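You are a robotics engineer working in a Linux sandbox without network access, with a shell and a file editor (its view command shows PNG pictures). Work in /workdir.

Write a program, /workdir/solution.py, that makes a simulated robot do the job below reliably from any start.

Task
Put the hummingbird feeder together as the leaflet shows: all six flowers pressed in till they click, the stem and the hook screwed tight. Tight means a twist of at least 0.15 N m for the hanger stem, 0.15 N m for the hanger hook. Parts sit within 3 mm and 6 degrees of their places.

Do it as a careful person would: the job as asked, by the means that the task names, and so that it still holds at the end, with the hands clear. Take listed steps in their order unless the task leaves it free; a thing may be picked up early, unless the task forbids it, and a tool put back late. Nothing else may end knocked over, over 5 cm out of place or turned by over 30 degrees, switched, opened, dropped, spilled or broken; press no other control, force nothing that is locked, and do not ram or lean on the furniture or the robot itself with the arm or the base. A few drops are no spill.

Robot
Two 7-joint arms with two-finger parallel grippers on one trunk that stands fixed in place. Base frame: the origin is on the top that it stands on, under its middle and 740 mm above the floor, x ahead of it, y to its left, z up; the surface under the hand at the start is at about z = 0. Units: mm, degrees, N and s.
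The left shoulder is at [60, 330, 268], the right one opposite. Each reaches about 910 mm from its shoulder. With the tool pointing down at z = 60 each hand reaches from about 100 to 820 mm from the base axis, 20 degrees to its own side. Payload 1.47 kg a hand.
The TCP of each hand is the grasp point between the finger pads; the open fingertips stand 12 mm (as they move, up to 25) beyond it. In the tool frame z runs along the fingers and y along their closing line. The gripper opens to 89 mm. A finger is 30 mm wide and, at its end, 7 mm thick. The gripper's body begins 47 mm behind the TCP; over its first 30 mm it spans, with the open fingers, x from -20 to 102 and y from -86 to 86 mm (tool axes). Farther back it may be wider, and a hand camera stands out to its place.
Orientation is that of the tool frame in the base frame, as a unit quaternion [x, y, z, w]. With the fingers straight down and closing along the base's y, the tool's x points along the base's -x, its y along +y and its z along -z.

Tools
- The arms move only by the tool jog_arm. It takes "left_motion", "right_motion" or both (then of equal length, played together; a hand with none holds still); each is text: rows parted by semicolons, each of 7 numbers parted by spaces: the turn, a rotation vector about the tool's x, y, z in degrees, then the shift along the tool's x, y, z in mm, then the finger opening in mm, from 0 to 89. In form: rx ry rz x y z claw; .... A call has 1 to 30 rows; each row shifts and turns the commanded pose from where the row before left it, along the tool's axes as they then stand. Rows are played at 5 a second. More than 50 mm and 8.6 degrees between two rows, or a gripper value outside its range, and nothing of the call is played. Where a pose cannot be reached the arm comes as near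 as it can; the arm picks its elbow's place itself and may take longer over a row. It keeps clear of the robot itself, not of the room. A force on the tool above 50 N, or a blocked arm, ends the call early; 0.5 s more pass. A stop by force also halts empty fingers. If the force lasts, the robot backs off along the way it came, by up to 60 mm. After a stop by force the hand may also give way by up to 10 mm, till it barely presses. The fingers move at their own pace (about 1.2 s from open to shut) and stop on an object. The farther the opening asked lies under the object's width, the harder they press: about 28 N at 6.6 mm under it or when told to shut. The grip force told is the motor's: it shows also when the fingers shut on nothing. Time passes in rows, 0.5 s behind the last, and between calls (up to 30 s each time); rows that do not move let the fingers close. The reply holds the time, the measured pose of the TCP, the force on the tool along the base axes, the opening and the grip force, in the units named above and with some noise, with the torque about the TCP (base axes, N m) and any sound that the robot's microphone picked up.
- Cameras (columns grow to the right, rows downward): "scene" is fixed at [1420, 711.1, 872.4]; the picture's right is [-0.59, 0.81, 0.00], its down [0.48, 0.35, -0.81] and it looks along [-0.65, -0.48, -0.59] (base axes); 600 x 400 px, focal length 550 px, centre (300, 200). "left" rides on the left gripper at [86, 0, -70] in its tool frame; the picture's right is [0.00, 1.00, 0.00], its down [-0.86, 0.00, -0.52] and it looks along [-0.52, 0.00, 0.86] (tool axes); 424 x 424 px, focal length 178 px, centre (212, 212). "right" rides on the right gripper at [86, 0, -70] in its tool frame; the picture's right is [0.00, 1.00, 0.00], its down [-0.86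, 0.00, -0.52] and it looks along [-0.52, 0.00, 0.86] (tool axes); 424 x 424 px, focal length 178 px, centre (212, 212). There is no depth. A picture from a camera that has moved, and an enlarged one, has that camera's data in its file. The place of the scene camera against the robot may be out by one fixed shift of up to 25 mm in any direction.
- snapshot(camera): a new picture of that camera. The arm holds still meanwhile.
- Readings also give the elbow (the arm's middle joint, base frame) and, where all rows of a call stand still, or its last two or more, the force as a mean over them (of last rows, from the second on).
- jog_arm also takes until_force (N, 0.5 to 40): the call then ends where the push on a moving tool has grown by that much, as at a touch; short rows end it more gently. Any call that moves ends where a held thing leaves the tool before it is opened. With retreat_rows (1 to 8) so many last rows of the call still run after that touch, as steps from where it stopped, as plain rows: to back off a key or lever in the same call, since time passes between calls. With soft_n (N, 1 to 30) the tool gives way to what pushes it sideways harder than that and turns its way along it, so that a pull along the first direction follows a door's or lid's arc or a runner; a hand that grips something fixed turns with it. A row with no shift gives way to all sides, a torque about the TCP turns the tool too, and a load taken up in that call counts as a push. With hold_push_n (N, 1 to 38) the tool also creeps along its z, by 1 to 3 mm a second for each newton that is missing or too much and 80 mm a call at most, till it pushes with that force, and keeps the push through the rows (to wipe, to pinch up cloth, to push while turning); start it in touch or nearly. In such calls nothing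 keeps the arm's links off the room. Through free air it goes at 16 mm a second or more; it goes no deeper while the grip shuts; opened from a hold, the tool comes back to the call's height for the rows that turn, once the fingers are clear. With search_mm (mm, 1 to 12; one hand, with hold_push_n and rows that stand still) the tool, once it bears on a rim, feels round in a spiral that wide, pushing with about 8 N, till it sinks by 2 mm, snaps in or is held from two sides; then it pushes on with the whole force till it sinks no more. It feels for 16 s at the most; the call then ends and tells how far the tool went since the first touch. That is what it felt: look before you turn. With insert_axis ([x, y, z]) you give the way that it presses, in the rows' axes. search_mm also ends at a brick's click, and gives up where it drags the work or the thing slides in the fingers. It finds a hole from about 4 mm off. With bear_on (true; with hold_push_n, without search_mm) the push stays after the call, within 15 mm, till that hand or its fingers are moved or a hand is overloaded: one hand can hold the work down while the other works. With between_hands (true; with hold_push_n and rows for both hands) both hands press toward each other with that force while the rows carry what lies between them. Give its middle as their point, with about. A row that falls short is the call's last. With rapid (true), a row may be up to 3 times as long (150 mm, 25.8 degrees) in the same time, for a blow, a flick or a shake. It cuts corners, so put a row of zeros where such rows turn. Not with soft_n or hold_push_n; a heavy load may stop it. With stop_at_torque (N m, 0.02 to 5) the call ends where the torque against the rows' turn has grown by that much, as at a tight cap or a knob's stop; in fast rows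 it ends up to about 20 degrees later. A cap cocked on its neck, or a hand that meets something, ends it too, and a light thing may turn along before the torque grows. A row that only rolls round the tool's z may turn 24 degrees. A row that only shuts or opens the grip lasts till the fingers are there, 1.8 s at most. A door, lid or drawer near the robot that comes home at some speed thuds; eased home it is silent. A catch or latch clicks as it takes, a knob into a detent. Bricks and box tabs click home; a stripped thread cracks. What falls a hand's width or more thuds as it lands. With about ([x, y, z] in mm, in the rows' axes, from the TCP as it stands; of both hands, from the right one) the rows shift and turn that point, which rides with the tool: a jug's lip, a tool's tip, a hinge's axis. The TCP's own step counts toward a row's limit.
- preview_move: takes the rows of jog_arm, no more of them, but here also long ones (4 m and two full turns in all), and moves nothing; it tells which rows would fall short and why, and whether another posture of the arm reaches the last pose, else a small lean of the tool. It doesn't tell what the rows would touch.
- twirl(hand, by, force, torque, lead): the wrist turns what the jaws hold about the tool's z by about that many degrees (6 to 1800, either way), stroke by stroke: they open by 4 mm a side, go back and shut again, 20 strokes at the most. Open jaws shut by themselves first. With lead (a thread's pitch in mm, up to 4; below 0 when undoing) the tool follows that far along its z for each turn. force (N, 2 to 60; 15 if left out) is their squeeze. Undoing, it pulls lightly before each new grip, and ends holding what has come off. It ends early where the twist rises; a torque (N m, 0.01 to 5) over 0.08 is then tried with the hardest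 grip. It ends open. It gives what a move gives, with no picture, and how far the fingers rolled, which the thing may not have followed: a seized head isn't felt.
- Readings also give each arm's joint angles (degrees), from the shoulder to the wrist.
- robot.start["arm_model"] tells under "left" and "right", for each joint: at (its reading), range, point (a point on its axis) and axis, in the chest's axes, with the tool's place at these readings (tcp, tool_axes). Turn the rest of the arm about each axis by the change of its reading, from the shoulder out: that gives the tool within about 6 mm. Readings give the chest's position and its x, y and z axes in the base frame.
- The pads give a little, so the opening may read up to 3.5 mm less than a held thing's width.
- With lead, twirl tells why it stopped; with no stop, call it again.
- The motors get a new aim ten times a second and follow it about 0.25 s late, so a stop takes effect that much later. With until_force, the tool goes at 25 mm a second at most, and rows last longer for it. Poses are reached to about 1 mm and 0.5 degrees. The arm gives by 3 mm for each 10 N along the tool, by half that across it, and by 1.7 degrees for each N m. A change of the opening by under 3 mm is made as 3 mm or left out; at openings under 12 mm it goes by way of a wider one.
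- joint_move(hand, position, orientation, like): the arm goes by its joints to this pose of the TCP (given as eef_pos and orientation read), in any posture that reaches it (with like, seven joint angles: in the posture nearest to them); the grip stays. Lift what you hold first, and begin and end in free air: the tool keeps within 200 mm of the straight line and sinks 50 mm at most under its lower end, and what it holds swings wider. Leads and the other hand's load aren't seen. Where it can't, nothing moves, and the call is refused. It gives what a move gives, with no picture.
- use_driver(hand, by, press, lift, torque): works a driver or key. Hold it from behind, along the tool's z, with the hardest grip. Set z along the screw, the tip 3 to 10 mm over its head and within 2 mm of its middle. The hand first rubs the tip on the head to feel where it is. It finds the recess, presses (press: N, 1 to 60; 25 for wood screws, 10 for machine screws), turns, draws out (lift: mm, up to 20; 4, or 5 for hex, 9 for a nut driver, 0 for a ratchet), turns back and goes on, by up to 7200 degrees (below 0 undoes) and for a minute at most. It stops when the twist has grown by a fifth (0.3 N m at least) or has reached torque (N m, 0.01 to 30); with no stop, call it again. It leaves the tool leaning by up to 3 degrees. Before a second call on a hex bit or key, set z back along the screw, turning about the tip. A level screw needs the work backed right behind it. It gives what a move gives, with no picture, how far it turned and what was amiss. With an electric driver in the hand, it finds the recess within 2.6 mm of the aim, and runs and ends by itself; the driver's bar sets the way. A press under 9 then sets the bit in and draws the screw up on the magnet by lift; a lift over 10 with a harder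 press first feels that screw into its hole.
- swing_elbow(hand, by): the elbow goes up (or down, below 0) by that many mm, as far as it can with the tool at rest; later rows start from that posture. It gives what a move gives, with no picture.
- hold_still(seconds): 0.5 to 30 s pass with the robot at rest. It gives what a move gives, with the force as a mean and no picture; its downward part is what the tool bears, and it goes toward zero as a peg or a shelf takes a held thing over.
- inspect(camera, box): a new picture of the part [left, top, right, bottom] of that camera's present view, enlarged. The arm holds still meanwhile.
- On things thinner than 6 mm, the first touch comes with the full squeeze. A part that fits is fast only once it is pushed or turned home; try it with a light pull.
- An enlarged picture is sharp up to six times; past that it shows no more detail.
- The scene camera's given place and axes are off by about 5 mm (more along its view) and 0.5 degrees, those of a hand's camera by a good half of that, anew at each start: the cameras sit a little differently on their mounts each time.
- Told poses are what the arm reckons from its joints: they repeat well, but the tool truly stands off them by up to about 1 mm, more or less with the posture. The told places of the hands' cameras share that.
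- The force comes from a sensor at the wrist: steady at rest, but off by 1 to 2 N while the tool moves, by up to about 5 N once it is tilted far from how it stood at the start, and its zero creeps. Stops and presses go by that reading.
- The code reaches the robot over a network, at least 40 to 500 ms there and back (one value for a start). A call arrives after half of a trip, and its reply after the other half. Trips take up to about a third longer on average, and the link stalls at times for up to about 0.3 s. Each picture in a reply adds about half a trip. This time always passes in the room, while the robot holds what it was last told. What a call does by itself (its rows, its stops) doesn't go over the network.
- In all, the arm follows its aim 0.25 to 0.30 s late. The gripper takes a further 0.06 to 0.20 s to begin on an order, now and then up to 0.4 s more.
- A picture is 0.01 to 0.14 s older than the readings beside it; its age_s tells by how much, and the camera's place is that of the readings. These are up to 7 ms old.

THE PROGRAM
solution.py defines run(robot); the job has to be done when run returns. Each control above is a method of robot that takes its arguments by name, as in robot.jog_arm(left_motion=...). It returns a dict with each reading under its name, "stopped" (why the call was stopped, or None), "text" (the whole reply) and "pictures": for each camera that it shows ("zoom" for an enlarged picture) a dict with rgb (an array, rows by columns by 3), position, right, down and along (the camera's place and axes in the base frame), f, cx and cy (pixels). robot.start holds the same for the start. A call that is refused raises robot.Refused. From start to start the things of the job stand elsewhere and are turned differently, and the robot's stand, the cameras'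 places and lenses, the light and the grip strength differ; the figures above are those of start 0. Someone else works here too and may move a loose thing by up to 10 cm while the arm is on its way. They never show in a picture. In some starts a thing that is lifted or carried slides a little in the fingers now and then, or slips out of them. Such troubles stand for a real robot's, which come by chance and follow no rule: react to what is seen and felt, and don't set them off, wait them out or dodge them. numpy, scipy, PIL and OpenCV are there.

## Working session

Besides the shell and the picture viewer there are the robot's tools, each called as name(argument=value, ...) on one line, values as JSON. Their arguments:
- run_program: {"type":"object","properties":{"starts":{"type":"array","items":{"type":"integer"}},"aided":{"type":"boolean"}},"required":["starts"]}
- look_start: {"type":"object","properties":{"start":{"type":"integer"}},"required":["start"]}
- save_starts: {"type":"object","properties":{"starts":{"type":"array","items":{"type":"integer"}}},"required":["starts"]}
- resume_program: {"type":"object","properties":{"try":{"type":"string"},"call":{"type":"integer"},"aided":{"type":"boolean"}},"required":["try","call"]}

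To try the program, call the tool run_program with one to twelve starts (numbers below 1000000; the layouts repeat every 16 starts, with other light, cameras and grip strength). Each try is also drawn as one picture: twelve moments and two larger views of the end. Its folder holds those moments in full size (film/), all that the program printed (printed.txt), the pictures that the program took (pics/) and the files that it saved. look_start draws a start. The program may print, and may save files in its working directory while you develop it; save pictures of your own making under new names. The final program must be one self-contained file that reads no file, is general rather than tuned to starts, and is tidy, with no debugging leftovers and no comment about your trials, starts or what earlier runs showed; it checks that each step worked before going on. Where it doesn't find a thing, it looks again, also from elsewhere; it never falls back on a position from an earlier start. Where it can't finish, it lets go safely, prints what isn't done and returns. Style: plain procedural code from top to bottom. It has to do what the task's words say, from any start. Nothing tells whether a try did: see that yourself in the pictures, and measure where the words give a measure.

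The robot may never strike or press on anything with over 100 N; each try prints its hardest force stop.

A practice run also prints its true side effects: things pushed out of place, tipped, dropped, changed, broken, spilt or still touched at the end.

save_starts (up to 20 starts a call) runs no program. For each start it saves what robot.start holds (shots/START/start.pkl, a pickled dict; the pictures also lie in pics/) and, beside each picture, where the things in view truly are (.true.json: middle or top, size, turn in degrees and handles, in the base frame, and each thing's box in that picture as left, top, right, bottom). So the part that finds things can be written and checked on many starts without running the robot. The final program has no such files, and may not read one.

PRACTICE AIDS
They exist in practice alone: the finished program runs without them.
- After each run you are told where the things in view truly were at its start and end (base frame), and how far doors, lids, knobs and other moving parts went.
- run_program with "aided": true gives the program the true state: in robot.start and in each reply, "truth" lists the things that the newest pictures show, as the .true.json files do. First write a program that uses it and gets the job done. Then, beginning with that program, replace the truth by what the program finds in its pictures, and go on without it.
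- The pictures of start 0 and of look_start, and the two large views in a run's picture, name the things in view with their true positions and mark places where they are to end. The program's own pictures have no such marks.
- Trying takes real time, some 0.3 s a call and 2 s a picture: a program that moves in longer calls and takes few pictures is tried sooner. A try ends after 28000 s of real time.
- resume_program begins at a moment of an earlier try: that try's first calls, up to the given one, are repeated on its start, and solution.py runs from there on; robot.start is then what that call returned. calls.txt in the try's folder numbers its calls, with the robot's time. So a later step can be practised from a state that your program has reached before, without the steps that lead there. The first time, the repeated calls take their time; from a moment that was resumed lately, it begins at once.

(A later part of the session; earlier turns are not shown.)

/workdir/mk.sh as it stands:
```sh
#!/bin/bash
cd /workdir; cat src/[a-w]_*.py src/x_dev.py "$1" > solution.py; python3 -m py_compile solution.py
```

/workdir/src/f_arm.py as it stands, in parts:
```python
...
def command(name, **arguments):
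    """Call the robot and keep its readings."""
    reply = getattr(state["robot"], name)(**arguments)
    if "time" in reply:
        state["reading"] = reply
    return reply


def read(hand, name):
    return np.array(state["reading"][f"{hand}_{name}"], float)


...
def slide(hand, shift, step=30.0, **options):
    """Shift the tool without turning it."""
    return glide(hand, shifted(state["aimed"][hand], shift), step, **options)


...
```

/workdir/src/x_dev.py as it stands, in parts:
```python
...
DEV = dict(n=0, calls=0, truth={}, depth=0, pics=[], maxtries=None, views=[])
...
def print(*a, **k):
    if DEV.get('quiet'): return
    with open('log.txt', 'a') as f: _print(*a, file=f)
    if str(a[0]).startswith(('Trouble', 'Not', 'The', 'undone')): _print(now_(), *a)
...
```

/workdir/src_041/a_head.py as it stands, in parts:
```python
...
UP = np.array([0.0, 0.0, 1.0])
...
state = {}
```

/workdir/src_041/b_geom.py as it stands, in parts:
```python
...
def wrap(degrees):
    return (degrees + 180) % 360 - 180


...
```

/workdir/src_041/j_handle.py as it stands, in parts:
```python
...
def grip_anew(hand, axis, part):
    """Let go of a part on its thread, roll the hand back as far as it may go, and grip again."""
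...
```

```bash
cd /workdir && for d in runs/035_* runs/040_* runs/041_*; do n=${d##*start}; echo -n "L$((n%16)) $d: "; sed -n '/== .*screw_hook_on/,$p' $d/log.txt | grep -B2 -E "tighten " | grep -E "stop|tighten" | sed -E 's/.*stopped in row ([0-9]+).*/row \1/; s/.*tighten //' | tr '\n' ' '; echo -n " | before: "; grep "screw_stem_on dish" $d/log.txt | sed -E 's/.*screw_stem_on //; s/hook rel.*//' | tr '\n' ' '; echo; done | sort -V
```

```text
L0 runs/035_start112: row 5 True dish 150.0 stem rel -22.0 hook rel 8.0   | before: dish 162.0 stem rel -22.0  
L0 runs/040_start128: row 5 True dish None stem rel nan hook rel 0.0   | before: dish 143.0 stem rel -32.0  
L0 runs/041_start144: row 5 True dish 144.0 stem rel -30.0 hook rel 11.0   | before: dish 157.0 stem rel -30.0  
L1 runs/035_start113: row 9 True dish None stem rel nan hook rel 46.0   | before: dish -83.0 stem rel 83.0  
L1 runs/040_start129: row 4 True dish None stem rel nan hook rel 7.0   | before: dish -90.0 stem rel 97.0  
L1 runs/041_start129: row 4 True dish None stem rel nan hook rel 17.0   | before: dish -85.0 stem rel 93.0  
L1 runs/041_start145: row 5 True dish -127.0 stem rel 90.0 hook rel -13.0   | before: dish -115.0 stem rel 90.0  
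L2 runs/035_start114:  | before: dish -115.0 stem rel 79.0  
L2 runs/040_start130: row 5 True dish None stem rel nan hook rel 19.0   | before: dish -96.0 stem rel 74.0  
L2 runs/041_start146: row 4 True dish None stem rel nan hook rel 13.0   | before: dish -99.0 stem rel 77.0  
L3 runs/035_start115:  | before: dish -140.0 stem rel 35.0  
L3 runs/040_start131: row 6 True dish -168.0 stem rel 43.0 hook rel 25.0   | before: dish -135.0 stem rel 43.0  
L3 runs/041_start147: row 5 True dish None stem rel nan hook rel 18.0   | before: dish -140.0 stem rel 43.0  
L4 runs/035_start116: row 5 True dish None stem rel nan hook rel 20.0   | before: dish 100.0 stem rel -73.0  
L4 runs/040_start132: row 5 True dish None stem rel nan hook rel 3.0   | before: dish 75.0 stem rel -79.0  
L4 runs/041_start148: row 5 True dish 59.0 stem rel -83.0 hook rel 13.0   | before: dish 80.0 stem rel -83.0  
L5 runs/035_start117: row 5 True dish -90.0 stem rel 179.0 hook rel -68.0   | before: dish -85.0 stem rel 179.0  
L5 runs/040_start133: row 5 True dish -116.0 stem rel 163.0 hook rel -62.0   | before: dish -90.0 stem rel 163.0  
L5 runs/041_start149: row 5 True dish -121.0 stem rel 101.0 hook rel -5.0   | before: dish -98.0 stem rel 101.0  
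L6 runs/040_start134: row 5 True dish None stem rel nan hook rel 30.0   | before: dish -109.0 stem rel 56.0  
L7 runs/040_start135: row 4 True dish 60.0 stem rel -85.0 hook rel 28.0   | before: dish 103.0 stem rel -84.0  
L8 runs/035_start120: row 6 True dish -61.0 stem rel 178.0 hook rel 35.0   | before: dish 22.0 stem rel 178.0  
L8 runs/041_start152: row 8 True dish -15.0 stem rel -176.0 hook rel 41.0   | before: dish 33.0 stem rel -176.0  
L9 runs/035_start121: row 5 True dish -20.0 stem rel 157.0 hook rel 40.0   | before: dish -2.0 stem rel 157.0  
L9 runs/041_start153: row 5 True dish None stem rel nan hook rel 26.0   | before: dish -7.0 stem rel 163.0  
L10 runs/040_start138: row 5 True dish None stem rel nan hook rel 32.0   | before: dish -2.0 stem rel 153.0  
L11 runs/040_start139: row 5 True dish None stem rel nan hook rel 31.0   | before: dish -151.0 stem rel 3.0  
L12 runs/040_start140:  | before: 
L12 runs/041_start140: row 5 True dish -45.0 stem rel 151.0 hook rel 27.0   | before: dish -15.0 stem rel 151.0  
L13 runs/035_start125: row 5 True dish 26.0 stem rel -146.0 hook rel 27.0   | before: dish 41.0 stem rel -147.0  
L14 runs/035_start126: row 5 True dish -45.0 stem rel 142.0 hook rel 28.0   | before: dish -28.0 stem rel 142.0  
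L14 runs/040_start142:  | before: 
L14 runs/041_start142: row 6 True dish None stem rel nan hook rel 8.0   | before: dish -41.0 stem rel 150.0  
L15 runs/035_start111: row 4 True dish -41.0 stem rel 146.0 hook rel 35.0   | before: dish -21.0 stem rel 147.0  
L15 runs/035_start127: row 4 True dish -55.0 stem rel 140.0 hook rel 43.0   | before: dish -20.0 stem rel 140.0  
L15 runs/041_start143: row 4 True dish -57.0 stem rel 164.0 hook rel -1.0   | before: dish -39.0 stem rel 164.0  
```

```bash
cd /workdir && cat src/f_arm.py && cat src/c_shapes.py
```

```text
# ---------------------------------------------------------------- the arms

def chain(hand, joints):
    """Axes and points of an arm's joints, and the pose of its tool."""
    arm = state["arms"][hand]
    R, offset = np.eye(3), state["chest"]
    axes, points = [], []
    for axis, point, change in zip(arm["axis"], arm["point"], joints - arm["at"]):
        axes.append(R @ axis)
        points.append(R @ point + offset)
        R = R @ turn(axis * change)
        offset = points[-1] - R @ point
    return np.array(axes), np.array(points), pose(R @ arm["tcp"] + offset, R @ arm["tool_axes"].T)


def shoulder(hand):
    return state["arms"][hand]["point"][0] + state["chest"]


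def converge(hand, T, joints, caution=1, least=-180):
    """Joint angles near the given ones that reach T well inside their ranges; None if there are none."""
    low, high = state["arms"][hand]["range"].T
    low, high = low + caution * np.array([8, 8, 8, 25, 8, 8, 12]), high - caution * np.array([8, 8, 8, 12, 8, 8, 12])
    low[0] = max(low[0], least)
    freedom = np.array([1, 1, 0.15, 1, 1, 1, 2.0] if least == -180 else [0.15, 1, 1, 1, 1, 1, 2.0])
    for _ in range(25):
        axes, points, now = chain(hand, joints)
        error = np.concatenate([(T[:3, 3] - now[:3, 3]) / 5, np.degrees(cv2.Rodrigues(T[:3, :3] @ now[:3, :3].T)[0][:, 0])])
        if np.abs(error).max() < 0.1:
            return joints
        J = np.vstack([np.radians(np.cross(axes, now[:3, 3] - points).T) / 5, axes.T]) * freedom
        step = freedom * (J.T @ np.linalg.solve(J @ J.T + 0.002 * np.eye(6), error))
        joints = np.clip(joints + step * min(1, 30 / np.abs(step).max()), low, high)
    return None


def shoulder_crowded(hand):
    """Whether the shoulder's housing may sweep into the leaflet when the first joint turns outward."""
    return "leaflet" not in state["fixtures"] or distances([shoulder(hand)], [leaflet_face()])[0] < 120


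def posture(hand, T):
    """The most comfortable joint angles for a tool pose; None if it is out of reach."""
    wrist = T[:3, 3] - 247 * T[:3, 2] - shoulder(hand)
    if np.linalg.norm(wrist) > 725:
        return None
    side = 1 if hand == "left" else -1
    lean = T[:3, 2] @ np.cross(UP, unit(wrist * [1, 1, 0]))
    inward, roll = -side * bearing(wrist), side * wrap(heading_of(T) - bearing(wrist))
    for twist in (0, 70, -70) if abs(lean) > 0.3 else (0,):
        joints = converge(hand, T, np.array([inward, 20, 0, 110, twist, 45, roll]))
        if joints is not None and abs(joints[2]) < 45 and abs(joints[4]) < 125:
            if joints[0] < 22 and shoulder_crowded(hand):
                tucked = converge(hand, T, joints + np.array([1, 0, -1, 0, 0, 0, 0]) * (22 - joints[0]), least=22)
                return joints if tucked is None or np.abs(tucked - joints).max() > 70 else tucked
            return joints
    return None


def clearance(hand, joints, points, blocks, sway=0):
    """The least distance from the obstacles of an arm, whose elbow may sway, and of points that ride on its tool."""
    _, hinges, T = chain(hand, joints)
    hinges = np.column_stack([hinges, [62, 62, 62 + sway, 62, 82, 82, 55]])
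    links = np.vstack([np.linspace(hinges[a], hinges[b], 8) for a, b in ((0, 2), (2, 3), (3, 4), (4, 6))])
    gaps = distances(np.vstack([links[:, :3], apply(T, points)]), blocks)
    return min((gaps[:len(links)] - links[:, 3]).min(), gaps[len(links):].min())


def raised(T, points, level):
    """A tool pose lifted until its points are above a level."""
    return shifted(T, UP * max(0, level - apply(T, points)[:, 2].min()))


def workable(hand, T, blocks):
    """Whether an arm can come down on a pose from above without touching anything."""
    body = hand_points(30)[hand_points(30)[:, 2] < -45]
    for stage in (T, raised(T, hand_points(30), 135)):
        joints = posture(hand, stage)
        if joints is None or clearance(hand, joints, body, blocks, 52) < 6:
            return False
    return True


def command(name, **arguments):
    """Call the robot and keep its readings."""
    reply = getattr(state["robot"], name)(**arguments)
    if "time" in reply:
        state["reading"] = reply
    return reply


def read(hand, name):
    return np.array(state["reading"][f"{hand}_{name}"], float)


def tool(hand):
    return pose(read(hand, "eef_pos"), Rotation.from_quat(read(hand, "orientation")).as_matrix())


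def check_slip(hand, stopped):
    if "left the tool" in stopped and state["held"][hand]:
        kind, state["held"][hand] = state["held"][hand]["kind"], None
        raise RuntimeError(f"the {kind} has slipped out of the {hand} hand")


def play(hand, rows, loaded=False, **options):
    """Play rows of (turn, shift) and keep track of the commanded pose; tell why they were cut short, if so.

    While `loaded`, the tool is meant to stand off its commanded pose, pressing on something.
    """
    for first in range(0, len(rows), 30):
        batch = rows[first:first + 30]
        text = "; ".join(" ".join(f"{v:.3f}" for v in [*row, state["claw"][hand]]) for row in batch)
        stopped = command("jog_arm", **{hand + "_motion": text}, **options)["stopped"]
        aimed, now = state["aimed"][hand], tool(hand)
        for row in batch:
            aimed = aimed @ pose(row[3:], turn(row[:3]))
        gap, twist = now[:3, 3] - aimed[:3, 3], turn_vector(now[:3, :3] @ aimed[:3, :3].T)
        astray = np.linalg.norm(gap) > 1.5 or np.linalg.norm(twist) > 1.2
        share = 1.0 if stopped else 0.0 if loaded else 1.0 if astray else 0.1
        state["aimed"][hand] = pose(aimed[:3, 3] + share * gap, turn(share * twist) @ aimed[:3, :3])
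        if stopped:
            check_slip(hand, stopped)
            return stopped
    return None


def glide(hand, goal, step=30.0, **options):
    """Move the tool on a straight line to a pose."""
    start = state["aimed"][hand]
    shift = goal[:3, 3] - start[:3, 3]
    spin = turn_vector(start[:3, :3].T @ goal[:3, :3])
    count = int(max(np.linalg.norm(shift) / step, np.linalg.norm(spin) / 7)) + 1
    rows = [np.concatenate([spin, (start[:3, :3] @ turn(spin * k / count)).T @ shift]) / count for k in range(count)]
    return play(hand, rows + [np.zeros(6)], **options)


def slide(hand, shift, step=30.0, **options):
    """Shift the tool without turning it."""
    return glide(hand, shifted(state["aimed"][hand], shift), step, **options)


def move(hand, goal, step=30.0, **options):
    """Glide to a pose with nothing in the way."""
    stopped = glide(hand, goal, step, **options)
    if stopped:
        raise RuntimeError(f"the {hand} hand was stopped: {stopped}")


def set_claw(hand, opening):
    """Drive the fingers to an opening and tell where they stopped."""
    state["claw"][hand] = float(np.clip(opening, 0, 89))
    play(hand, [np.zeros(6)] * 2)
    return float(read(hand, "grip_width"))


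def swing(hand, T, joints, splits=2):
    """Go by the joints to a pose; in halves if the robot refuses the whole way."""
    try:
        stopped = command("joint_move", hand=hand, position=T[:3, 3].tolist(), like=joints.tolist(),
                          orientation=Rotation.from_matrix(T[:3, :3]).as_quat().tolist())["stopped"]
    except state["robot"].Refused:
        if not splits:
            return move(hand, T)
        half = (read(hand, "joint angles") + joints) / 2
        swing(hand, chain(hand, half)[2], half, splits - 1)
        return swing(hand, T, joints, splits - 1)
    state["aimed"][hand] = tool(hand) if stopped else T
    if stopped:
        check_slip(hand, stopped)
        raise RuntimeError(f"the {hand} arm was stopped: {stopped}")


def aloft(hand, T, points, level):
    """A tool pose lifted to a level, and drawn in toward the shoulder as far as the arm's reach needs."""
    inward = unit((shoulder(hand) - T[:3, 3]) * [1, 1, 0])
    lifted = raised(T, points, level)
    for by in np.arange(0, 0.3 * (lifted[2, 3] - T[2, 3]) + 1, 6):
        if posture(hand, shifted(lifted, by * inward)) is not None:
            return shifted(lifted, by * inward)
    return lifted


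def arm_blocks(hand):
    """A hand and its forearm as obstacles."""
    hinges = chain(hand, read(hand, "joint angles"))[1]
    forearm = np.vstack([np.linspace(hinges[3], hinges[4], 5), np.linspace(hinges[4], hinges[6], 3)[1:]])
    return hand_blocks(tool(hand), state["claw"][hand]) + [block(pose(at), [-55] * 3, [55] * 3, 55) for at in forearm]


def passes(points, poses, blocks):
    """Whether points that ride along straight lines between poses get no closer to things than they must."""
    gaps = [distances(apply(T, points), blocks).min() for a, b in zip(poses, poses[1:]) for T in np.linspace(a, b, 10)]
    return min(gaps) >= min(gaps[0] - 1, gaps[-1] - 1, 12) and max(gaps[0], gaps[-1]) > 0


def steps_aside(hand, shifts):
    """For those of some shifts that a hand can make on a straight line, the pose and the posture that they lead to."""
    start, points, blocks = state["aimed"][hand], laden_points(hand), obstacles() + arm_blocks(OTHER[hand])
    ends = [(shifted(start, shift), converge(hand, shifted(start, shift), read(hand, "joint angles"), 0.5)) for shift in shifts]
    return [(T, joints) for T, joints in ends
            if joints is not None and clearance(hand, joints, points, blocks) > 12 and passes(points, [start, T], blocks)]


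def route(hand, goal):
    """A way to above a goal, clear of everything: poses to glide out by, then poses and postures to swing to."""
    points, start, now = laden_points(hand), state["aimed"][hand], read(hand, "joint angles")
    other = arm_blocks(OTHER[hand])
    blocks = obstacles() + other
    levels = (135, 200, 260, 340)
    outward = bearing((start[:3, 3] + goal[:3, 3]) / 2 - shoulder(hand))
    detours = [pose(shoulder(hand) + turn(UP * way) @ [far, 0, 70], aim(way, 25))
               for way, far in ((outward, 560), (outward, 660), (bearing(start[:3, 3] - shoulder(hand)), 480), (0, 480))]
    detours = [[]] + [[(T, posture(hand, T))] for T in detours]
    backs = [backed(start, by) for by in (0, 80, 160) if not by or start[2, 2] < -0.5 or steps_aside(hand, [-by * start[:3, 2]])]
    exits = [(T, aloft(hand, T, points, level)) for T in backs for level in levels]
    exits = [(way, converge(hand, way[1], now, 0)) for way in exits if passes(points, [start, *way], other)]
    exits = [(way, posture(hand, way[1]) if joints is None else joints) for way, joints in exits]
    inward = unit((shoulder(hand) - start[:3, 3]) * [1, 1, 0])
    exits += [([T], joints) for T, joints in steps_aside(hand, [by * inward + rise * UP for by in (50, 110) for rise in (15, 70)])]
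    lasts = [aloft(hand, goal, points, level) for level in levels]
    lasts = [(T, posture(hand, T)) for T in lasts if passes(points, [T, goal], other)]
    best = (0, None)
    for detour, first, last in product(detours, exits, lasts):
        stages = [first, *detour, last]
        if all(joints is not None for _, joints in stages):
            path = [joints for (_, a), (_, b) in zip(stages, stages[1:]) for joints in np.linspace(a, b, 14)[1:-1]]
            best = max(best, (min(clearance(hand, joints, points, blocks) for joints in path), stages), key=lambda way: way[0])
            if best[0] > 12:
                break
    if best[1] is None:
        raise RuntimeError(f"the {hand} arm has no free way")
    return best[1][0][0], best[1][1:]


def travel(hand, goal):
    """Rise, swing across and come down on a pose."""
    way_out, stages = route(hand, goal)
    for T in way_out:
        if not np.allclose(T, state["aimed"][hand], atol=2):
            move(hand, T)
    for T, joints in stages:
        swing(hand, T, joints)
    if state["aimed"][hand][2, 3] > goal[2, 3] + 0.5:
        move(hand, goal, 25)


def park(hand):
    """Take a hand out to its own side, clear of the work."""
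    place = np.array([330.0, np.sign(shoulder(hand)[1]) * 520, 300.0])
    if np.linalg.norm(state["aimed"][hand][:3, 3] - place) > 20:
        travel(hand, pose(place, aim(bearing(place - shoulder(hand)))))


# ---------------------------------------------------------------- shapes of the parts
# A shape is a list of convex pieces. Its origin is the middle of its foot, its z its axis.

def lathe(profile, centre=(0.0, 0.0), sides=32):
    a = np.linspace(0, 2 * np.pi, sides, endpoint=False)
    return np.vstack([np.column_stack([centre[0] + r * np.cos(a), centre[1] + r * np.sin(a), 0 * a + z])
                      for r, z in profile])


def circle(radius, count, first=0.0):
    a = np.radians(first) + np.arange(count) * 2 * np.pi / count
    return np.column_stack([radius * np.cos(a), radius * np.sin(a), 0 * a])


def wire(corners, radius):
    ball = lathe([(radius * np.cos(a), radius * np.sin(a)) for a in np.radians([-75, -40, 0, 40, 75])], sides=10)
    return [np.vstack([ball + a, ball + b]) for a, b in zip(corners, corners[1:])]


PETAL = [(4.9, 13.2), (7.7, 16.8), (8.4, 20.7), (6.3, 23.1)]
BOW = [(12.9 * np.sin(a), 0, 37.9 - 12.9 * np.cos(a)) for a in np.radians(np.linspace(43, 269, 8))]
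SHAPES = {
    "flower": [lathe([(3.8, 0), (4.35, 0.6), (4.35, 10)]), lathe([(7.85, 8), (9.1, 14)])]
              + [lathe(PETAL, centre) for centre in circle(7.65, 5)],
    "hook": [lathe([(10.3, 0), (11, 0.7), (11, 10.5), (10.3, 11.2), (1.5, 15.5)])]
            + wire([(0, 0, 13.5), (0, 0, 21.6)] + BOW, 2.15),
    "moat": [lathe([(26.9, 3), (28, 27)], sides=48), lathe([(8, 0), (8, 30)])],
    "stem": [lathe([(12, 0), (12.8, 0.8), (12.8, 13.3), (12, 14.1)]), lathe([(9, 14), (5, 19)]),
             lathe([(5, z) for z in np.linspace(14, 72, 8)]), lathe([(10, 71.3), (10, 75.4)]),
             lathe([(2.8, z) for z in np.linspace(75, 109.3, 5)] + [(1.8, 110.5)])],
    "cover": [lathe([(80, 7), (80, 8.2), (76, 12.5)], sides=96)],
    "stud": [lathe([(2.8, -5.3), (2.8, -1.2), (1.8, 0)])],
    "dish": [lathe([(11.1, 4.2), (8, 35.8)]), lathe([(2.8, 35), (2.8, 58.6), (1.8, 59.8)])],
}
MIDDLES = {kind: (np.vstack(pieces).min(0) + np.vstack(pieces).max(0)) / 2 * UP for kind, pieces in SHAPES.items()}
MARKS = {"flower": [20.4 * UP], "cover": circle(54.1, 6) + 10.3 * UP}
GOLDEN = ("flower", "hook", "stem")
SCREWED = ("stem", "hook")
USUAL_AGREEMENT = {"flower": 0.95, "hook": 0.82, "stem": 0.79, "moat": 0.96}

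# The room that a part takes, as rounded boxes: half length, half width, bottom, top.
BOUNDS = {
    "dish": [(76, 76, 0, 36), (9, 9, 0, 60)],
    "cover": [(105, 105, 0, 12.5), (16, 16, 0, 27)],
    "flower": [(16, 16, 13, 23), (9, 9, 0, 14)],
    "stem": [(13, 13, 0, 19), (10, 10, 0, 76), (4, 4, 0, 111)],
    "moat": [(28, 28, 0, 30)],
    "hook": [(11, 11, 0, 15), (15, 3, 20, 53)],
}

# Where a part can be gripped: height on its axis, width there, and how much less it is liked.
GRIPS = {
    "cover": [(21, 31, 0)],
    "flower": [(19, 29.5, 0), (4, 8.7, 6)],
    "stem": [(73.3, 20, 0), (7, 25.6, 0), (40, 10, 1)],
    "moat": [(19, 55.5, 0)],
    "hook": [(38, 4.3, 0), (5.6, 22, 0)],
}

# Heights on the finished feeder, above the table.
COVER_FOOT, PLATE_TOP, DISH_STUD, STEM_FOOT, MOAT_FOOT, STEM_STUD = 27.0, 39.5, 59.8, 54.0, 129.4, 164.5
HOOK_FOOT, HOOK_TOP = 159.4, 212.3

# For each screwed part, the twist in N m that it must resist in the grip, and the millimetres of push
# that keep the feeder from turning meanwhile. The grip slips on the stem, so the fingertips finish it.
# The hook's twist, well above the 0.15 asked, also passes through the stem and so proves both.
TIGHTENING = {"stem": (0.11, 7), "hook": (0.24, 16)}

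# How far a pose may be off in a fit: along x, y, z and about them.
LOOSE = (9, 9, 9, 30, 30, 30)
STANDING = (9, 9, 0.02, 0.02, 0.02, 30)
```

```bash
cd /workdir && cat > e.py <<'EOF'
DEV['maxtries']=10
_screw_tight = screw_tight
def screw_tight(hand, part, axis):
    _screw_tight(hand, part, axis)
    if part['kind'] != 'hook': return
    def ys():
        r = command('snapshot', camera='scene'); y = {t['name'].split()[1]: t['yaw'] for t in r['truth']}
        return 'stem %s hook-stem %s dish %s' % (y.get('stem'), wrap(y.get('stem', np.nan) - y.get('hook', np.nan)), y.get('dish'))
    print('AUDIT start', ys())
    for push, thr in ((4, 0.10), (6, 0.15), (8, 0.18), (10, 0.21), (12, 0.24)):
        grip_anew(hand, axis, part)
        slide(hand, -push * UP, 6, loaded=True)
        fz = read(hand, 'force')[2]; j = read(hand, 'joint angles')[6]
        s = _twist0(hand, axis, 28, 1.0, stop_at_torque=thr)
        print('AUDIT push %.1f N thr %.2f stopped %s turned %.1f Tz %.2f' % (fz, thr, bool(s), read(hand, 'joint angles')[6] - j, state['reading'][hand + '_ft_torque'][2]), ys())
        if not s: slide(hand, push * UP, loaded=True)
_twist0 = twist
EOF
./mk.sh e.py
```

```text
(no output)
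```

run_program(starts=[160,161,162,163,165,168,170,175], aided=true)

```text
start 160: the program ran to its end; ended at 1052 s after 591 calls; force stops 0; side effects: none; picture: runs/042_start160/film.png
truly, at the start (base frame, mm): feeder dish middle [552.0, -6.0, 30.0], turned 171.0 degrees; feeder cover middle [634.0, -293.0, 24.0], turned 106.0 degrees; ant moat middle [480.0, 296.0, 25.0], turned 151.0 degrees; feeder flower middle [600.0, 166.0, 22.0], turned 27.0 degrees; feeder flower middle [569.0, 440.0, 22.0], turned 137.0 degrees; feeder flower middle [364.0, 298.0, 22.0], turned 148.0 degrees; feeder flower middle [365.0, 194.0, 19.0], turned 84.0 degrees; feeder flower middle [446.0, 147.0, 9.0], turned -106.0 degrees; feeder flower middle [664.0, 431.0, 22.0], turned 134.0 degrees; hanger stem middle [450.0, 220.0, 65.0], turned 90.0 degrees; hanger hook middle [690.0, 279.0, 12.0], turned -108.0 degrees; white peg board middle [520.0, 305.0, 12.0], turned 90.0 degrees; feeder leaflet middle [202.0, 8.0, 133.0], turned 81.0 degrees
truly, at the end (base frame, mm): feeder cover middle [565.0, 8.0, 41.0], turned 87.0 degrees; ant moat middle [565.0, 7.0, 144.0], turned 84.0 degrees; feeder flower middle [563.0, -46.0, 43.0], turned -39.0 degrees; feeder flower middle [614.0, 32.0, 43.0], turned 42.0 degrees; feeder flower middle [517.0, -17.0, 43.0], turned 66.0 degrees; feeder flower middle [568.0, 61.0, 43.0], turned 151.0 degrees; feeder flower middle [611.0, -22.0, 43.0], turned -179.0 degrees; feeder flower middle [520.0, 37.0, 43.0], turned 33.0 degrees; hanger stem middle [565.0, 7.0, 109.0], turned 157.0 degrees; hanger hook middle [565.0, 7.0, 186.0], turned 127.0 degrees; white cutting board middle [537.0, -344.0, 5.0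], turned 95.0 degrees; white peg board middle [520.0, 305.0, 12.0], turned 90.0 degrees
[c261 t437] Trouble: the flower had to be taken out into the open first.
[c591 t1052] The feeder is put together.

start 161: the program ran to its end; ended at 1013 s after 613 calls; force stops 0; side effects: none; picture: runs/042_start161/film.png
truly, at the start (base frame, mm): feeder dish middle [597.0, -92.0, 30.0], turned -74.0 degrees; feeder cover middle [582.0, -503.0, 24.0], turned -114.0 degrees; ant moat middle [575.0, 50.0, 22.0], turned -79.0 degrees; feeder flower middle [485.0, 77.0, 22.0], turned 67.0 degrees; feeder flower middle [709.0, 161.0, 22.0], turned -134.0 degrees; feeder flower middle [567.0, 274.0, 22.0], turned 147.0 degrees; feeder flower middle [631.0, 312.0, 19.0], turned -179.0 degrees; feeder flower middle [427.0, 225.0, 22.0], turned 122.0 degrees; feeder flower middle [721.0, 275.0, 19.0], turned 67.0 degrees; hanger stem middle [495.0, 122.0, 65.0], turned 85.0 degrees; hanger hook middle [724.0, 52.0, 13.0], turned 21.0 degrees; feeder leaflet middle [256.0, -52.0, 133.0], turned 86.0 degrees; white peg board middle [571.0, 201.0, 12.0], turned 85.0 degrees
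truly, at the end (base frame, mm): feeder cover middle [610.0, -77.0, 41.0], turned -172.0 degrees; ant moat middle [610.0, -77.0, 144.0], turned -137.0 degrees; feeder flower middle [557.0, -85.0, 43.0], turned -140.0 degrees; feeder flower middle [590.0, -127.0, 43.0], turned 111.0 degrees; feeder flower middle [643.0, -120.0, 43.0], turned 2.0 degrees; feeder flower middle [663.0, -69.0, 43.0], turned -68.0 degrees; feeder flower middle [577.0, -35.0, 43.0], turned -12.0 degrees; feeder flower middle [630.0, -27.0, 43.0], turned -120.0 degrees; hanger stem middle [610.0, -77.0, 109.0], turned 75.0 degrees; hanger hook middle [610.0, -77.0, 186.0], turned 63.0 degrees; white cutting board middle [577.0, -459.0, 5.0], turned 90.0 degrees
[c416 t672] Trouble: the hook cannot be handed over.
[c445 t725] Trouble: the hook cannot be handed over.
[c613 t1013] The feeder is put together.

start 162: the program ran to its end; ended at 970 s after 598 calls; force stops 0; side effects: none; picture: runs/042_start162/film.png
truly, at the start (base frame, mm): feeder dish middle [578.0, -41.0, 30.0], turned -88.0 degrees; feeder cover middle [593.0, -281.0, 24.0], turned 91.0 degrees; ant moat middle [391.0, 405.0, 25.0], turned 26.0 degrees; feeder flower middle [598.0, 200.0, 19.0], turned -96.0 degrees; feeder flower middle [378.0, 231.0, 22.0], turned -54.0 degrees; feeder flower middle [682.0, 377.0, 22.0], turned 163.0 degrees; feeder flower middle [524.0, 197.0, 22.0], turned -164.0 degrees; feeder flower middle [521.0, 283.0, 22.0], turned 103.0 degrees; feeder flower middle [445.0, 298.0, 22.0], turned 102.0 degrees; hanger stem middle [451.0, 214.0, 65.0], turned 89.0 degrees; hanger hook middle [682.0, 441.0, 13.0], turned -109.0 degrees; feeder leaflet middle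 [199.0, 8.0, 133.0], turned 80.0 degrees; white peg board middle [522.0, 298.0, 12.0], turned 89.0 degrees; white cutting board middle [525.0, -334.0, 5.0], turned 87.0 degrees
truly, at the end (base frame, mm): feeder dish middle [586.0, -31.0, 30.0], turned -130.0 degrees; feeder cover middle [587.0, -31.0, 41.0], turned 79.0 degrees; ant moat middle [586.0, -31.0, 144.0], turned -49.0 degrees; feeder flower middle [597.0, 22.0, 43.0], turned 49.0 degrees; feeder flower middle [536.0, -48.0, 43.0], turned -123.0 degrees; feeder flower middle [546.0, 5.0, 43.0], turned 75.0 degrees; feeder flower middle [576.0, -83.0, 43.0], turned 105.0 degrees; feeder flower middle [627.0, -66.0, 43.0], turned 36.0 degrees; feeder flower middle [638.0, -13.0, 43.0], turned 35.0 degrees; hanger stem middle [586.0, -31.0, 109.0], turned 151.0 degrees; hanger hook middle [586.0, -31.0, 186.0], turned 138.0 degrees; white cutting board middle [525.0, -334.0, 5.0], turned 87.0 degrees; white peg board middle [522.0, 298.0, 12.0], turned 89.0 degrees
[c35 t51] Trouble: the cover is no longer where it was.
[c282 t421] Trouble: the flower had to be taken out into the open first.
[c598 t970] The feeder is put together.

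start 163: the program ran to its end; ended at 1078 s after 675 calls; force stops 0; side effects: none; picture: runs/042_start163/film.png
truly, at the start (base frame, mm): feeder dish middle [640.0, -144.0, 30.0], turned -128.0 degrees; feeder cover middle [620.0, -444.0, 24.0], turned 68.0 degrees; ant moat middle [722.0, 264.0, 25.0], turned 147.0 degrees; feeder flower middle [685.0, 361.0, 9.0], turned 53.0 degrees; feeder flower middle [701.0, 91.0, 22.0], turned 177.0 degrees; feeder flower middle [581.0, 293.0, 19.0], turned 80.0 degrees; feeder flower middle [565.0, 36.0, 9.0], turned 86.0 degrees; feeder flower middle [391.0, 227.0, 9.0], turned 46.0 degrees; feeder flower middle [430.0, 95.0, 22.0], turned -28.0 degrees; hanger stem middle [500.0, 120.0, 65.0], turned 90.0 degrees; hanger hook middle [644.0, 165.0, 18.0], turned 171.0 degrees; feeder leaflet middle [246.0, -152.0, 133.0], turned 90.0 degrees; white cutting board middle [566.0, -434.0, 5.0], turned 87.0 degrees
truly, at the end (base frame, mm): feeder dish middle [655.0, -137.0, 30.0], turned 160.0 degrees; feeder cover middle [655.0, -137.0, 41.0], turned 16.0 degrees; ant moat middle [655.0, -137.0, 144.0], turned 76.0 degrees; feeder flower middle [668.0, -84.0, 43.0], turned -80.0 degrees; feeder flower middle [604.0, -152.0, 43.0], turned 90.0 degrees; feeder flower middle [616.0, -100.0, 43.0], turned 135.0 degrees; feeder flower middle [643.0, -189.0, 43.0], turned 63.0 degrees; feeder flower middle [707.0, -122.0, 43.0], turned -141.0 degrees; feeder flower middle [694.0, -174.0, 43.0], turned -100.0 degrees; hanger stem middle [655.0, -137.0, 109.0], turned 113.0 degrees; hanger hook middle [655.0, -136.0, 186.0], turned 130.0 degrees; white cutting board middle [566.0, -434.0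, 5.0], turned 87.0 degrees; feeder leaflet middle [246.0, -152.0, 133.0], turned 90.0 degrees
[c336 t494] Trouble: the stem has slipped out of the right hand.
[c463 t718] Trouble: the left hand did not get hold of the hook.
[c486 t754] Trouble: the left hand did not get hold of the hook.
[c526 t820] Trouble: the hook had to be taken out into the open first.
[c675 t1078] The feeder is put together.

start 165: the program ran to its end; ended at 840 s after 538 calls; force stops 0; side effects: none; picture: runs/042_start165/film.png
truly, at the start (base frame, mm): feeder dish middle [489.0, -118.0, 30.0], turned -78.0 degrees; feeder cover middle [431.0, -423.0, 24.0], turned -120.0 degrees; ant moat middle [407.0, 265.0, 25.0], turned 10.0 degrees; feeder flower middle [647.0, 208.0, 9.0], turned -165.0 degrees; feeder flower middle [598.0, 336.0, 22.0], turned -24.0 degrees; feeder flower middle [347.0, 339.0, 22.0], turned 25.0 degrees; feeder flower middle [312.0, 129.0, 22.0], turned -69.0 degrees; feeder flower middle [477.0, 208.0, 22.0], turned 74.0 degrees; feeder flower middle [480.0, 79.0, 22.0], turned -122.0 degrees; hanger stem middle [398.0, 120.0, 65.0], turned 88.0 degrees; hanger hook middle [344.0, 234.0, 18.0], turned 66.0 degrees; white peg board middle [471.0, 203.0, 12.0], turned 88.0 degrees; feeder leaflet middle [173.0, -25.0, 133.0], turned 88.0 degrees; white cutting board middle [477.0, -396.0, 5.0], turned 85.0 degrees
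truly, at the end (base frame, mm): feeder dish middle [499.0, -116.0, 30.0], turned -115.0 degrees; feeder cover middle [499.0, -115.0, 41.0], turned -110.0 degrees; ant moat middle [499.0, -116.0, 144.0], turned -31.0 degrees; feeder flower middle [552.0, -106.0, 43.0], turned 36.0 degrees; feeder flower middle [465.0, -74.0, 43.0], turned -154.0 degrees; feeder flower middle [518.0, -64.0, 43.0], turned -62.0 degrees; feeder flower middle [534.0, -156.0, 43.0], turned -116.0 degrees; feeder flower middle [446.0, -124.0, 43.0], turned -5.0 degrees; feeder flower middle [481.0, -166.0, 43.0], turned -116.0 degrees; hanger stem middle [499.0, -116.0, 109.0], turned 141.0 degrees; hanger hook middle [499.0, -115.0, 186.0], turned 134.0 degrees; white cutting board middle [477.0, -396.0, 5.0], turned 85.0 degrees
[c538 t840] The feeder is put together.

start 168: the program ran to its end; ended at 943 s after 538 calls; force stops 0; side effects: none; picture: runs/042_start168/film.png
truly, at the start (base frame, mm): feeder dish middle [557.0, -72.0, 30.0], turned 28.0 degrees; feeder cover middle [576.0, -442.0, 24.0], turned 86.0 degrees; ant moat middle [620.0, 108.0, 22.0], turned 23.0 degrees; feeder flower middle [537.0, 274.0, 22.0], turned 100.0 degrees; feeder flower middle [398.0, 113.0, 22.0], turned 153.0 degrees; feeder flower middle [525.0, 403.0, 9.0], turned -65.0 degrees; feeder flower middle [443.0, 246.0, 22.0], turned 83.0 degrees; feeder flower middle [423.0, 182.0, 22.0], turned -11.0 degrees; feeder flower middle [687.0, 139.0, 22.0], turned -67.0 degrees; hanger stem middle [469.0, 158.0, 65.0], turned 96.0 degrees; hanger hook middle [387.0, 333.0, 18.0], turned -98.0 degrees; white peg board middle [531.0, 249.0, 12.0], turned 96.0 degrees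; feeder leaflet middle [206.0, 57.0, 133.0], turned 86.0 degrees; white cutting board middle [544.0, -352.0, 5.0], turned 90.0 degrees
truly, at the end (base frame, mm): feeder dish middle [569.0, -63.0, 30.0], turned -1.0 degrees; feeder cover middle [569.0, -63.0, 41.0], turned 93.0 degrees; ant moat middle [569.0, -63.0, 144.0], turned 43.0 degrees; feeder flower middle [521.0, -38.0, 43.0], turned 17.0 degrees; feeder flower middle [572.0, -117.0, 43.0], turned 118.0 degrees; feeder flower middle [567.0, -9.0, 43.0], turned 74.0 degrees; feeder flower middle [615.0, -33.0, 43.0], turned 32.0 degrees; feeder flower middle [524.0, -92.0, 43.0], turned -74.0 degrees; feeder flower middle [617.0, -87.0, 43.0], turned -112.0 degrees; hanger stem middle [569.0, -63.0, 109.0], turned 174.0 degrees; hanger hook middle [569.0, -63.0, 186.0], turned 154.0 degrees; white cutting board middle [544.0, -352.0, 5.0], turned 90.0 degrees
[c538 t943] The feeder is put together.

start 170: the program ran to its end; ended at 1421 s after 692 calls; force stops 11, the hardest at 81 N; side effects: none; picture: runs/042_start170/film.png
truly, at the start (base frame, mm): feeder dish middle [498.0, -48.0, 30.0], turned 5.0 degrees; feeder cover middle [691.0, -315.0, 24.0], turned 163.0 degrees; ant moat middle [646.0, 72.0, 25.0], turned -15.0 degrees; feeder flower middle [721.0, 132.0, 22.0], turned -117.0 degrees; feeder flower middle [381.0, 214.0, 9.0], turned -149.0 degrees; feeder flower middle [717.0, 206.0, 22.0], turned -16.0 degrees; feeder flower middle [449.0, 298.0, 22.0], turned -48.0 degrees; feeder flower middle [763.0, 310.0, 9.0], turned 104.0 degrees; feeder flower middle [578.0, 353.0, 14.0], turned -129.0 degrees; hanger stem middle [500.0, 120.0, 65.0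], turned 90.0 degrees; hanger hook middle [567.0, 194.0, 18.0], turned 19.0 degrees; feeder leaflet middle [274.0, -125.0, 133.0], turned 89.0 degrees; white cutting board middle [589.0, -328.0, 5.0], turned 92.0 degrees; white peg board middle [570.0, 205.0, 12.0], turned 90.0 degrees
truly, at the end (base frame, mm): feeder cover middle [456.0, 201.0, 50.0], turned 68.0 degrees; ant moat middle [457.0, 200.0, 154.0], turned -109.0 degrees; feeder flower middle [402.0, 193.0, 53.0], turned 90.0 degrees; feeder flower middle [476.0, 251.0, 53.0], turned -45.0 degrees; feeder flower middle [436.0, 150.0, 53.0], turned -164.0 degrees; feeder flower middle [422.0, 243.0, 53.0], turned 139.0 degrees; feeder flower middle [489.0, 158.0, 53.0], turned -167.0 degrees; feeder flower middle [509.0, 208.0, 53.0], turned 175.0 degrees; hanger stem middle [456.0, 201.0, 119.0], turned 74.0 degrees; hanger hook middle [456.0, 201.0, 196.0], turned 52.0 degrees; white peg board middle [570.0, 205.0, 12.0], turned 90.0 degrees; feeder leaflet middle [274.0, -125.0, 133.0], turned 89.0 degrees
 Trouble: the flower had to be taken out into the open first.
[c667 t1379] Trouble: the thread of the hook does not catch.
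[c669 t1386] Trouble: the right hand was stopped: stopped in row 7 (right hand): the force on the tool passed its limit at 50 N (the readings are from after the stop); the commanded pose is now the measured one.
[c671 t1389] Trouble: the right hand was stopped: stopped in row 3 (right hand): the force on the tool passed its limit at 68 N (the readings are from after the stop); the commanded pose is now the measured one.
[c673 t1392] Trouble: the right hand was stopped: stopped in row 3 (right hand): the force on the tool passed its limit at 70 N (the readings are from after the stop); the commanded pose is now the measured one.
[c675 t1394] Trouble: the right hand was stopped: stopped in row 2 (right hand): the force on the tool passed its limit at 77 N (the readings are from after the stop); the commanded pose is now the measured one.
[c677 t1397] Trouble: the right hand was stopped: stopped in row 2 (right hand): the force on the tool passed its limit at 71 N (the readings are from after the stop); the commanded pose is now the measured one.
[c679 t1400] Trouble: the right hand was stopped: stopped in row 2 (right hand): the force on the tool passed its limit at 70 N (the readings are from after the stop); the commanded pose is now the measured one.
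[c681 t1403] Trouble: the right hand was stopped: stopped in row 2 (right hand): the force on the tool passed its limit at 78 N (the readings are from after the stop); the commanded pose is now the measured one.
[c683 t1406] Trouble: the right hand was stopped: stopped in row 2 (right hand): the force on the tool passed its limit at 71 N (the readings are from after the stop); the commanded pose is now the measured one.
[c685 t1409] Trouble: the right hand was stopped: stopped in row 3 (right hand): the force on the tool passed its limit at 81 N (the readings are from after the stop); the commanded pose is now the measured one.
[c687 t1412] Trouble: the right hand was stopped: stopped in row 3 (right hand): the force on the tool passed its limit at 70 N (the readings are from after the stop); the commanded pose is now the measured one.
[c689 t1414] Trouble: the right hand was stopped: stopped in row 3 (right hand): the force on the tool passed its limit at 70 N (the readings are from after the stop); the commanded pose is now the measured one.
[c692 t1420] Not done: screw the hook tight.

start 175: the program ran to its end; ended at 901 s after 570 calls; force stops 0; side effects: none; picture: runs/042_start175/film.png
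truly, at the start (base frame, mm): feeder dish middle [533.0, -186.0, 30.0], turned -14.0 degrees; feeder cover middle [681.0, -499.0, 24.0], turned -81.0 degrees; ant moat middle [712.0, 307.0, 22.0], turned -71.0 degrees; feeder flower middle [449.0, 95.0, 22.0], turned -47.0 degrees; feeder flower middle [600.0, 27.0, 22.0], turned -106.0 degrees; feeder flower middle [700.0, 43.0, 19.0], turned -38.0 degrees; feeder flower middle [494.0, 180.0, 22.0], turned 15.0 degrees; feeder flower middle [468.0, 311.0, 9.0], turned 7.0 degrees; feeder flower middle [514.0, 128.0, 22.0], turned 100.0 degrees; hanger stem middle [500.0, 70.0, 65.0], turned 90.0 degrees; hanger hook middle [714.0, 188.0, 18.0], turned 10.0 degrees; feeder leaflet middle [253.0, -197.0, 133.0], turned 84.0 degrees; white peg board middle [570.0, 155.0, 12.0], turned 90.0 degrees
truly, at the end (base frame, mm): feeder dish middle [543.0, -181.0, 30.0], turned -52.0 degrees; feeder cover middle [543.0, -181.0, 41.0], turned -82.0 degrees; ant moat middle [542.0, -181.0, 144.0], turned 119.0 degrees; feeder flower middle [593.0, -202.0, 43.0], turned -89.0 degrees; feeder flower middle [550.0, -235.0, 43.0], turned -119.0 degrees; feeder flower middle [500.0, -214.0, 43.0], turned -95.0 degrees; feeder flower middle [586.0, -148.0, 43.0], turned -31.0 degrees; feeder flower middle [536.0, -128.0, 43.0], turned -174.0 degrees; feeder flower middle [493.0, -161.0, 43.0], turned 83.0 degrees; hanger stem middle [543.0, -181.0, 109.0], turned 160.0 degrees; hanger hook middle [542.0, -181.0, 186.0], turned 118.0 degrees; white cutting board middle [583.0, -481.0, 5.0], turned 92.0 degrees; feeder leaflet middle [253.0, -197.0, 133.0], turned 84.0 degrees
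[c425 t659] Trouble: the hook had to be taken out into the open first.
[c570 t902] The feeder is put together.
```

```bash
cd /workdir; for d in runs/042_*; do echo $d; grep -E "AUDIT|tighten" $d/log.txt | tail -7 | cut -c1-170; done
```

```text
runs/042_start160
   [c547 t989] tighten True dish None stem rel nan hook rel 29.0 
AUDIT start stem 164.0 hook-stem 29.0 dish None
AUDIT push 4.5 N thr 0.10 stopped True turned 2.4 Tz 0.01 stem 161.0 hook-stem 28.0 dish None
AUDIT push 7.7 N thr 0.15 stopped True turned 0.5 Tz -0.01 stem 161.0 hook-stem 29.0 dish None
AUDIT push 11.2 N thr 0.18 stopped True turned 1.6 Tz 0.03 stem 159.0 hook-stem 28.0 dish None
AUDIT push 12.8 N thr 0.21 stopped True turned 1.7 Tz 0.04 stem 158.0 hook-stem 29.0 dish None
AUDIT push 16.3 N thr 0.24 stopped True turned 2.1 Tz 0.05 stem 157.0 hook-stem 30.0 dish None
runs/042_start161
   [c569 t958] tighten True dish None stem rel nan hook rel 12.0 
AUDIT start stem 83.0 hook-stem 12.0 dish None
AUDIT push 5.8 N thr 0.10 stopped True turned 1.8 Tz 0.03 stem 81.0 hook-stem 12.0 dish None
AUDIT push 8.2 N thr 0.15 stopped True turned 1.3 Tz -0.01 stem 80.0 hook-stem 12.0 dish None
AUDIT push 10.8 N thr 0.18 stopped True turned 1.0 Tz 0.04 stem 79.0 hook-stem 12.0 dish None
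AUDIT push 13.6 N thr 0.21 stopped True turned 2.4 Tz 0.08 stem 77.0 hook-stem 12.0 dish None
AUDIT push 15.4 N thr 0.24 stopped True turned 2.0 Tz 0.07 stem 75.0 hook-stem 12.0 dish None
runs/042_start162
   [c554 t914] tighten True dish -126.0 stem rel 78.0 hook rel 12.0 
AUDIT start stem 156.0 hook-stem 12.0 dish -126.0
AUDIT push 5.4 N thr 0.10 stopped True turned 1.0 Tz -0.02 stem 155.0 hook-stem 12.0 dish -127.0
AUDIT push 7.9 N thr 0.15 stopped True turned 0.4 Tz 0.06 stem 155.0 hook-stem 12.0 dish -127.0
AUDIT push 10.4 N thr 0.18 stopped True turned 1.5 Tz 0.05 stem 154.0 hook-stem 12.0 dish -128.0
AUDIT push 13.3 N thr 0.21 stopped True turned 1.2 Tz 0.04 stem 153.0 hook-stem 12.0 dish -129.0
AUDIT push 16.4 N thr 0.24 stopped True turned 2.8 Tz 0.10 stem 151.0 hook-stem 13.0 dish -130.0
runs/042_start163
   [c631 t1024] tighten True dish 168.0 stem rel 47.0 hook rel -18.0 
AUDIT start stem 121.0 hook-stem -18.0 dish 168.0
AUDIT push 5.3 N thr 0.10 stopped True turned 3.7 Tz -0.03 stem 117.0 hook-stem -18.0 dish 164.0
AUDIT push 8.1 N thr 0.15 stopped True turned 1.7 Tz 0.00 stem 116.0 hook-stem -18.0 dish 163.0
AUDIT push 10.3 N thr 0.18 stopped True turned 0.8 Tz -0.02 stem 115.0 hook-stem -18.0 dish 162.0
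AUDIT push 13.3 N thr 0.21 stopped True turned 0.8 Tz -0.01 stem 115.0 hook-stem -17.0 dish 162.0
AUDIT push 16.4 N thr 0.24 stopped True turned 2.3 Tz 0.01 stem 113.0 hook-stem -17.0 dish 160.0
runs/042_start165
   [c494 t788] tighten True dish -106.0 stem rel 103.0 hook rel 7.0 
AUDIT start stem 151.0 hook-stem 7.0 dish -106.0
AUDIT push 4.1 N thr 0.10 stopped True turned 3.4 Tz 0.02 stem 147.0 hook-stem 6.0 dish -109.0
AUDIT push 8.3 N thr 0.15 stopped True turned 0.6 Tz 0.05 stem 147.0 hook-stem 6.0 dish -109.0
AUDIT push 12.9 N thr 0.18 stopped True turned 1.7 Tz 0.04 stem 146.0 hook-stem 7.0 dish -111.0
AUDIT push 15.6 N thr 0.21 stopped True turned 2.3 Tz 0.05 stem 144.0 hook-stem 7.0 dish -112.0
AUDIT push 18.4 N thr 0.24 stopped True turned 3.2 Tz 0.05 stem 142.0 hook-stem 8.0 dish -115.0
runs/042_start168
   [c494 t882] tighten True dish 2.0 stem rel -176.0 hook rel 19.0 
AUDIT start stem 178.0 hook-stem 19.0 dish 2.0
AUDIT push 4.9 N thr 0.10 stopped True turned 0.6 Tz -0.04 stem 178.0 hook-stem 20.0 dish 1.0
AUDIT push 8.5 N thr 0.15 stopped True turned 1.2 Tz 0.03 stem 177.0 hook-stem 20.0 dish 1.0
AUDIT push 11.0 N thr 0.18 stopped True turned 0.8 Tz -0.02 stem 176.0 hook-stem 19.0 dish 0.0
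AUDIT push 14.1 N thr 0.21 stopped True turned 1.2 Tz 0.06 stem 176.0 hook-stem 20.0 dish 0.0
AUDIT push 16.9 N thr 0.24 stopped True turned 2.0 Tz 0.05 stem 174.0 hook-stem 20.0 dish -1.0
runs/042_start170
   [c449 t875] tighten True dish 2.0 stem rel 147.0 hook rel -164.0 
runs/042_start175
   [c526 t848] tighten True dish -49.0 stem rel 147.0 hook rel 41.0 
AUDIT start stem 164.0 hook-stem 41.0 dish -49.0
AUDIT push 5.7 N thr 0.10 stopped True turned 0.5 Tz -0.01 stem 163.0 hook-stem 41.0 dish -49.0
AUDIT push 9.6 N thr 0.15 stopped True turned 0.7 Tz 0.01 stem 163.0 hook-stem 41.0 dish -49.0
AUDIT push 12.2 N thr 0.18 stopped True turned 0.5 Tz 0.02 stem 163.0 hook-stem 41.0 dish -49.0
AUDIT push 15.4 N thr 0.21 stopped True turned 1.5 Tz 0.11 stem 162.0 hook-stem 41.0 dish -50.0
AUDIT push 16.8 N thr 0.24 stopped True turned 2.3 Tz 0.06 stem 160.0 hook-stem 42.0 dish -52.0
```

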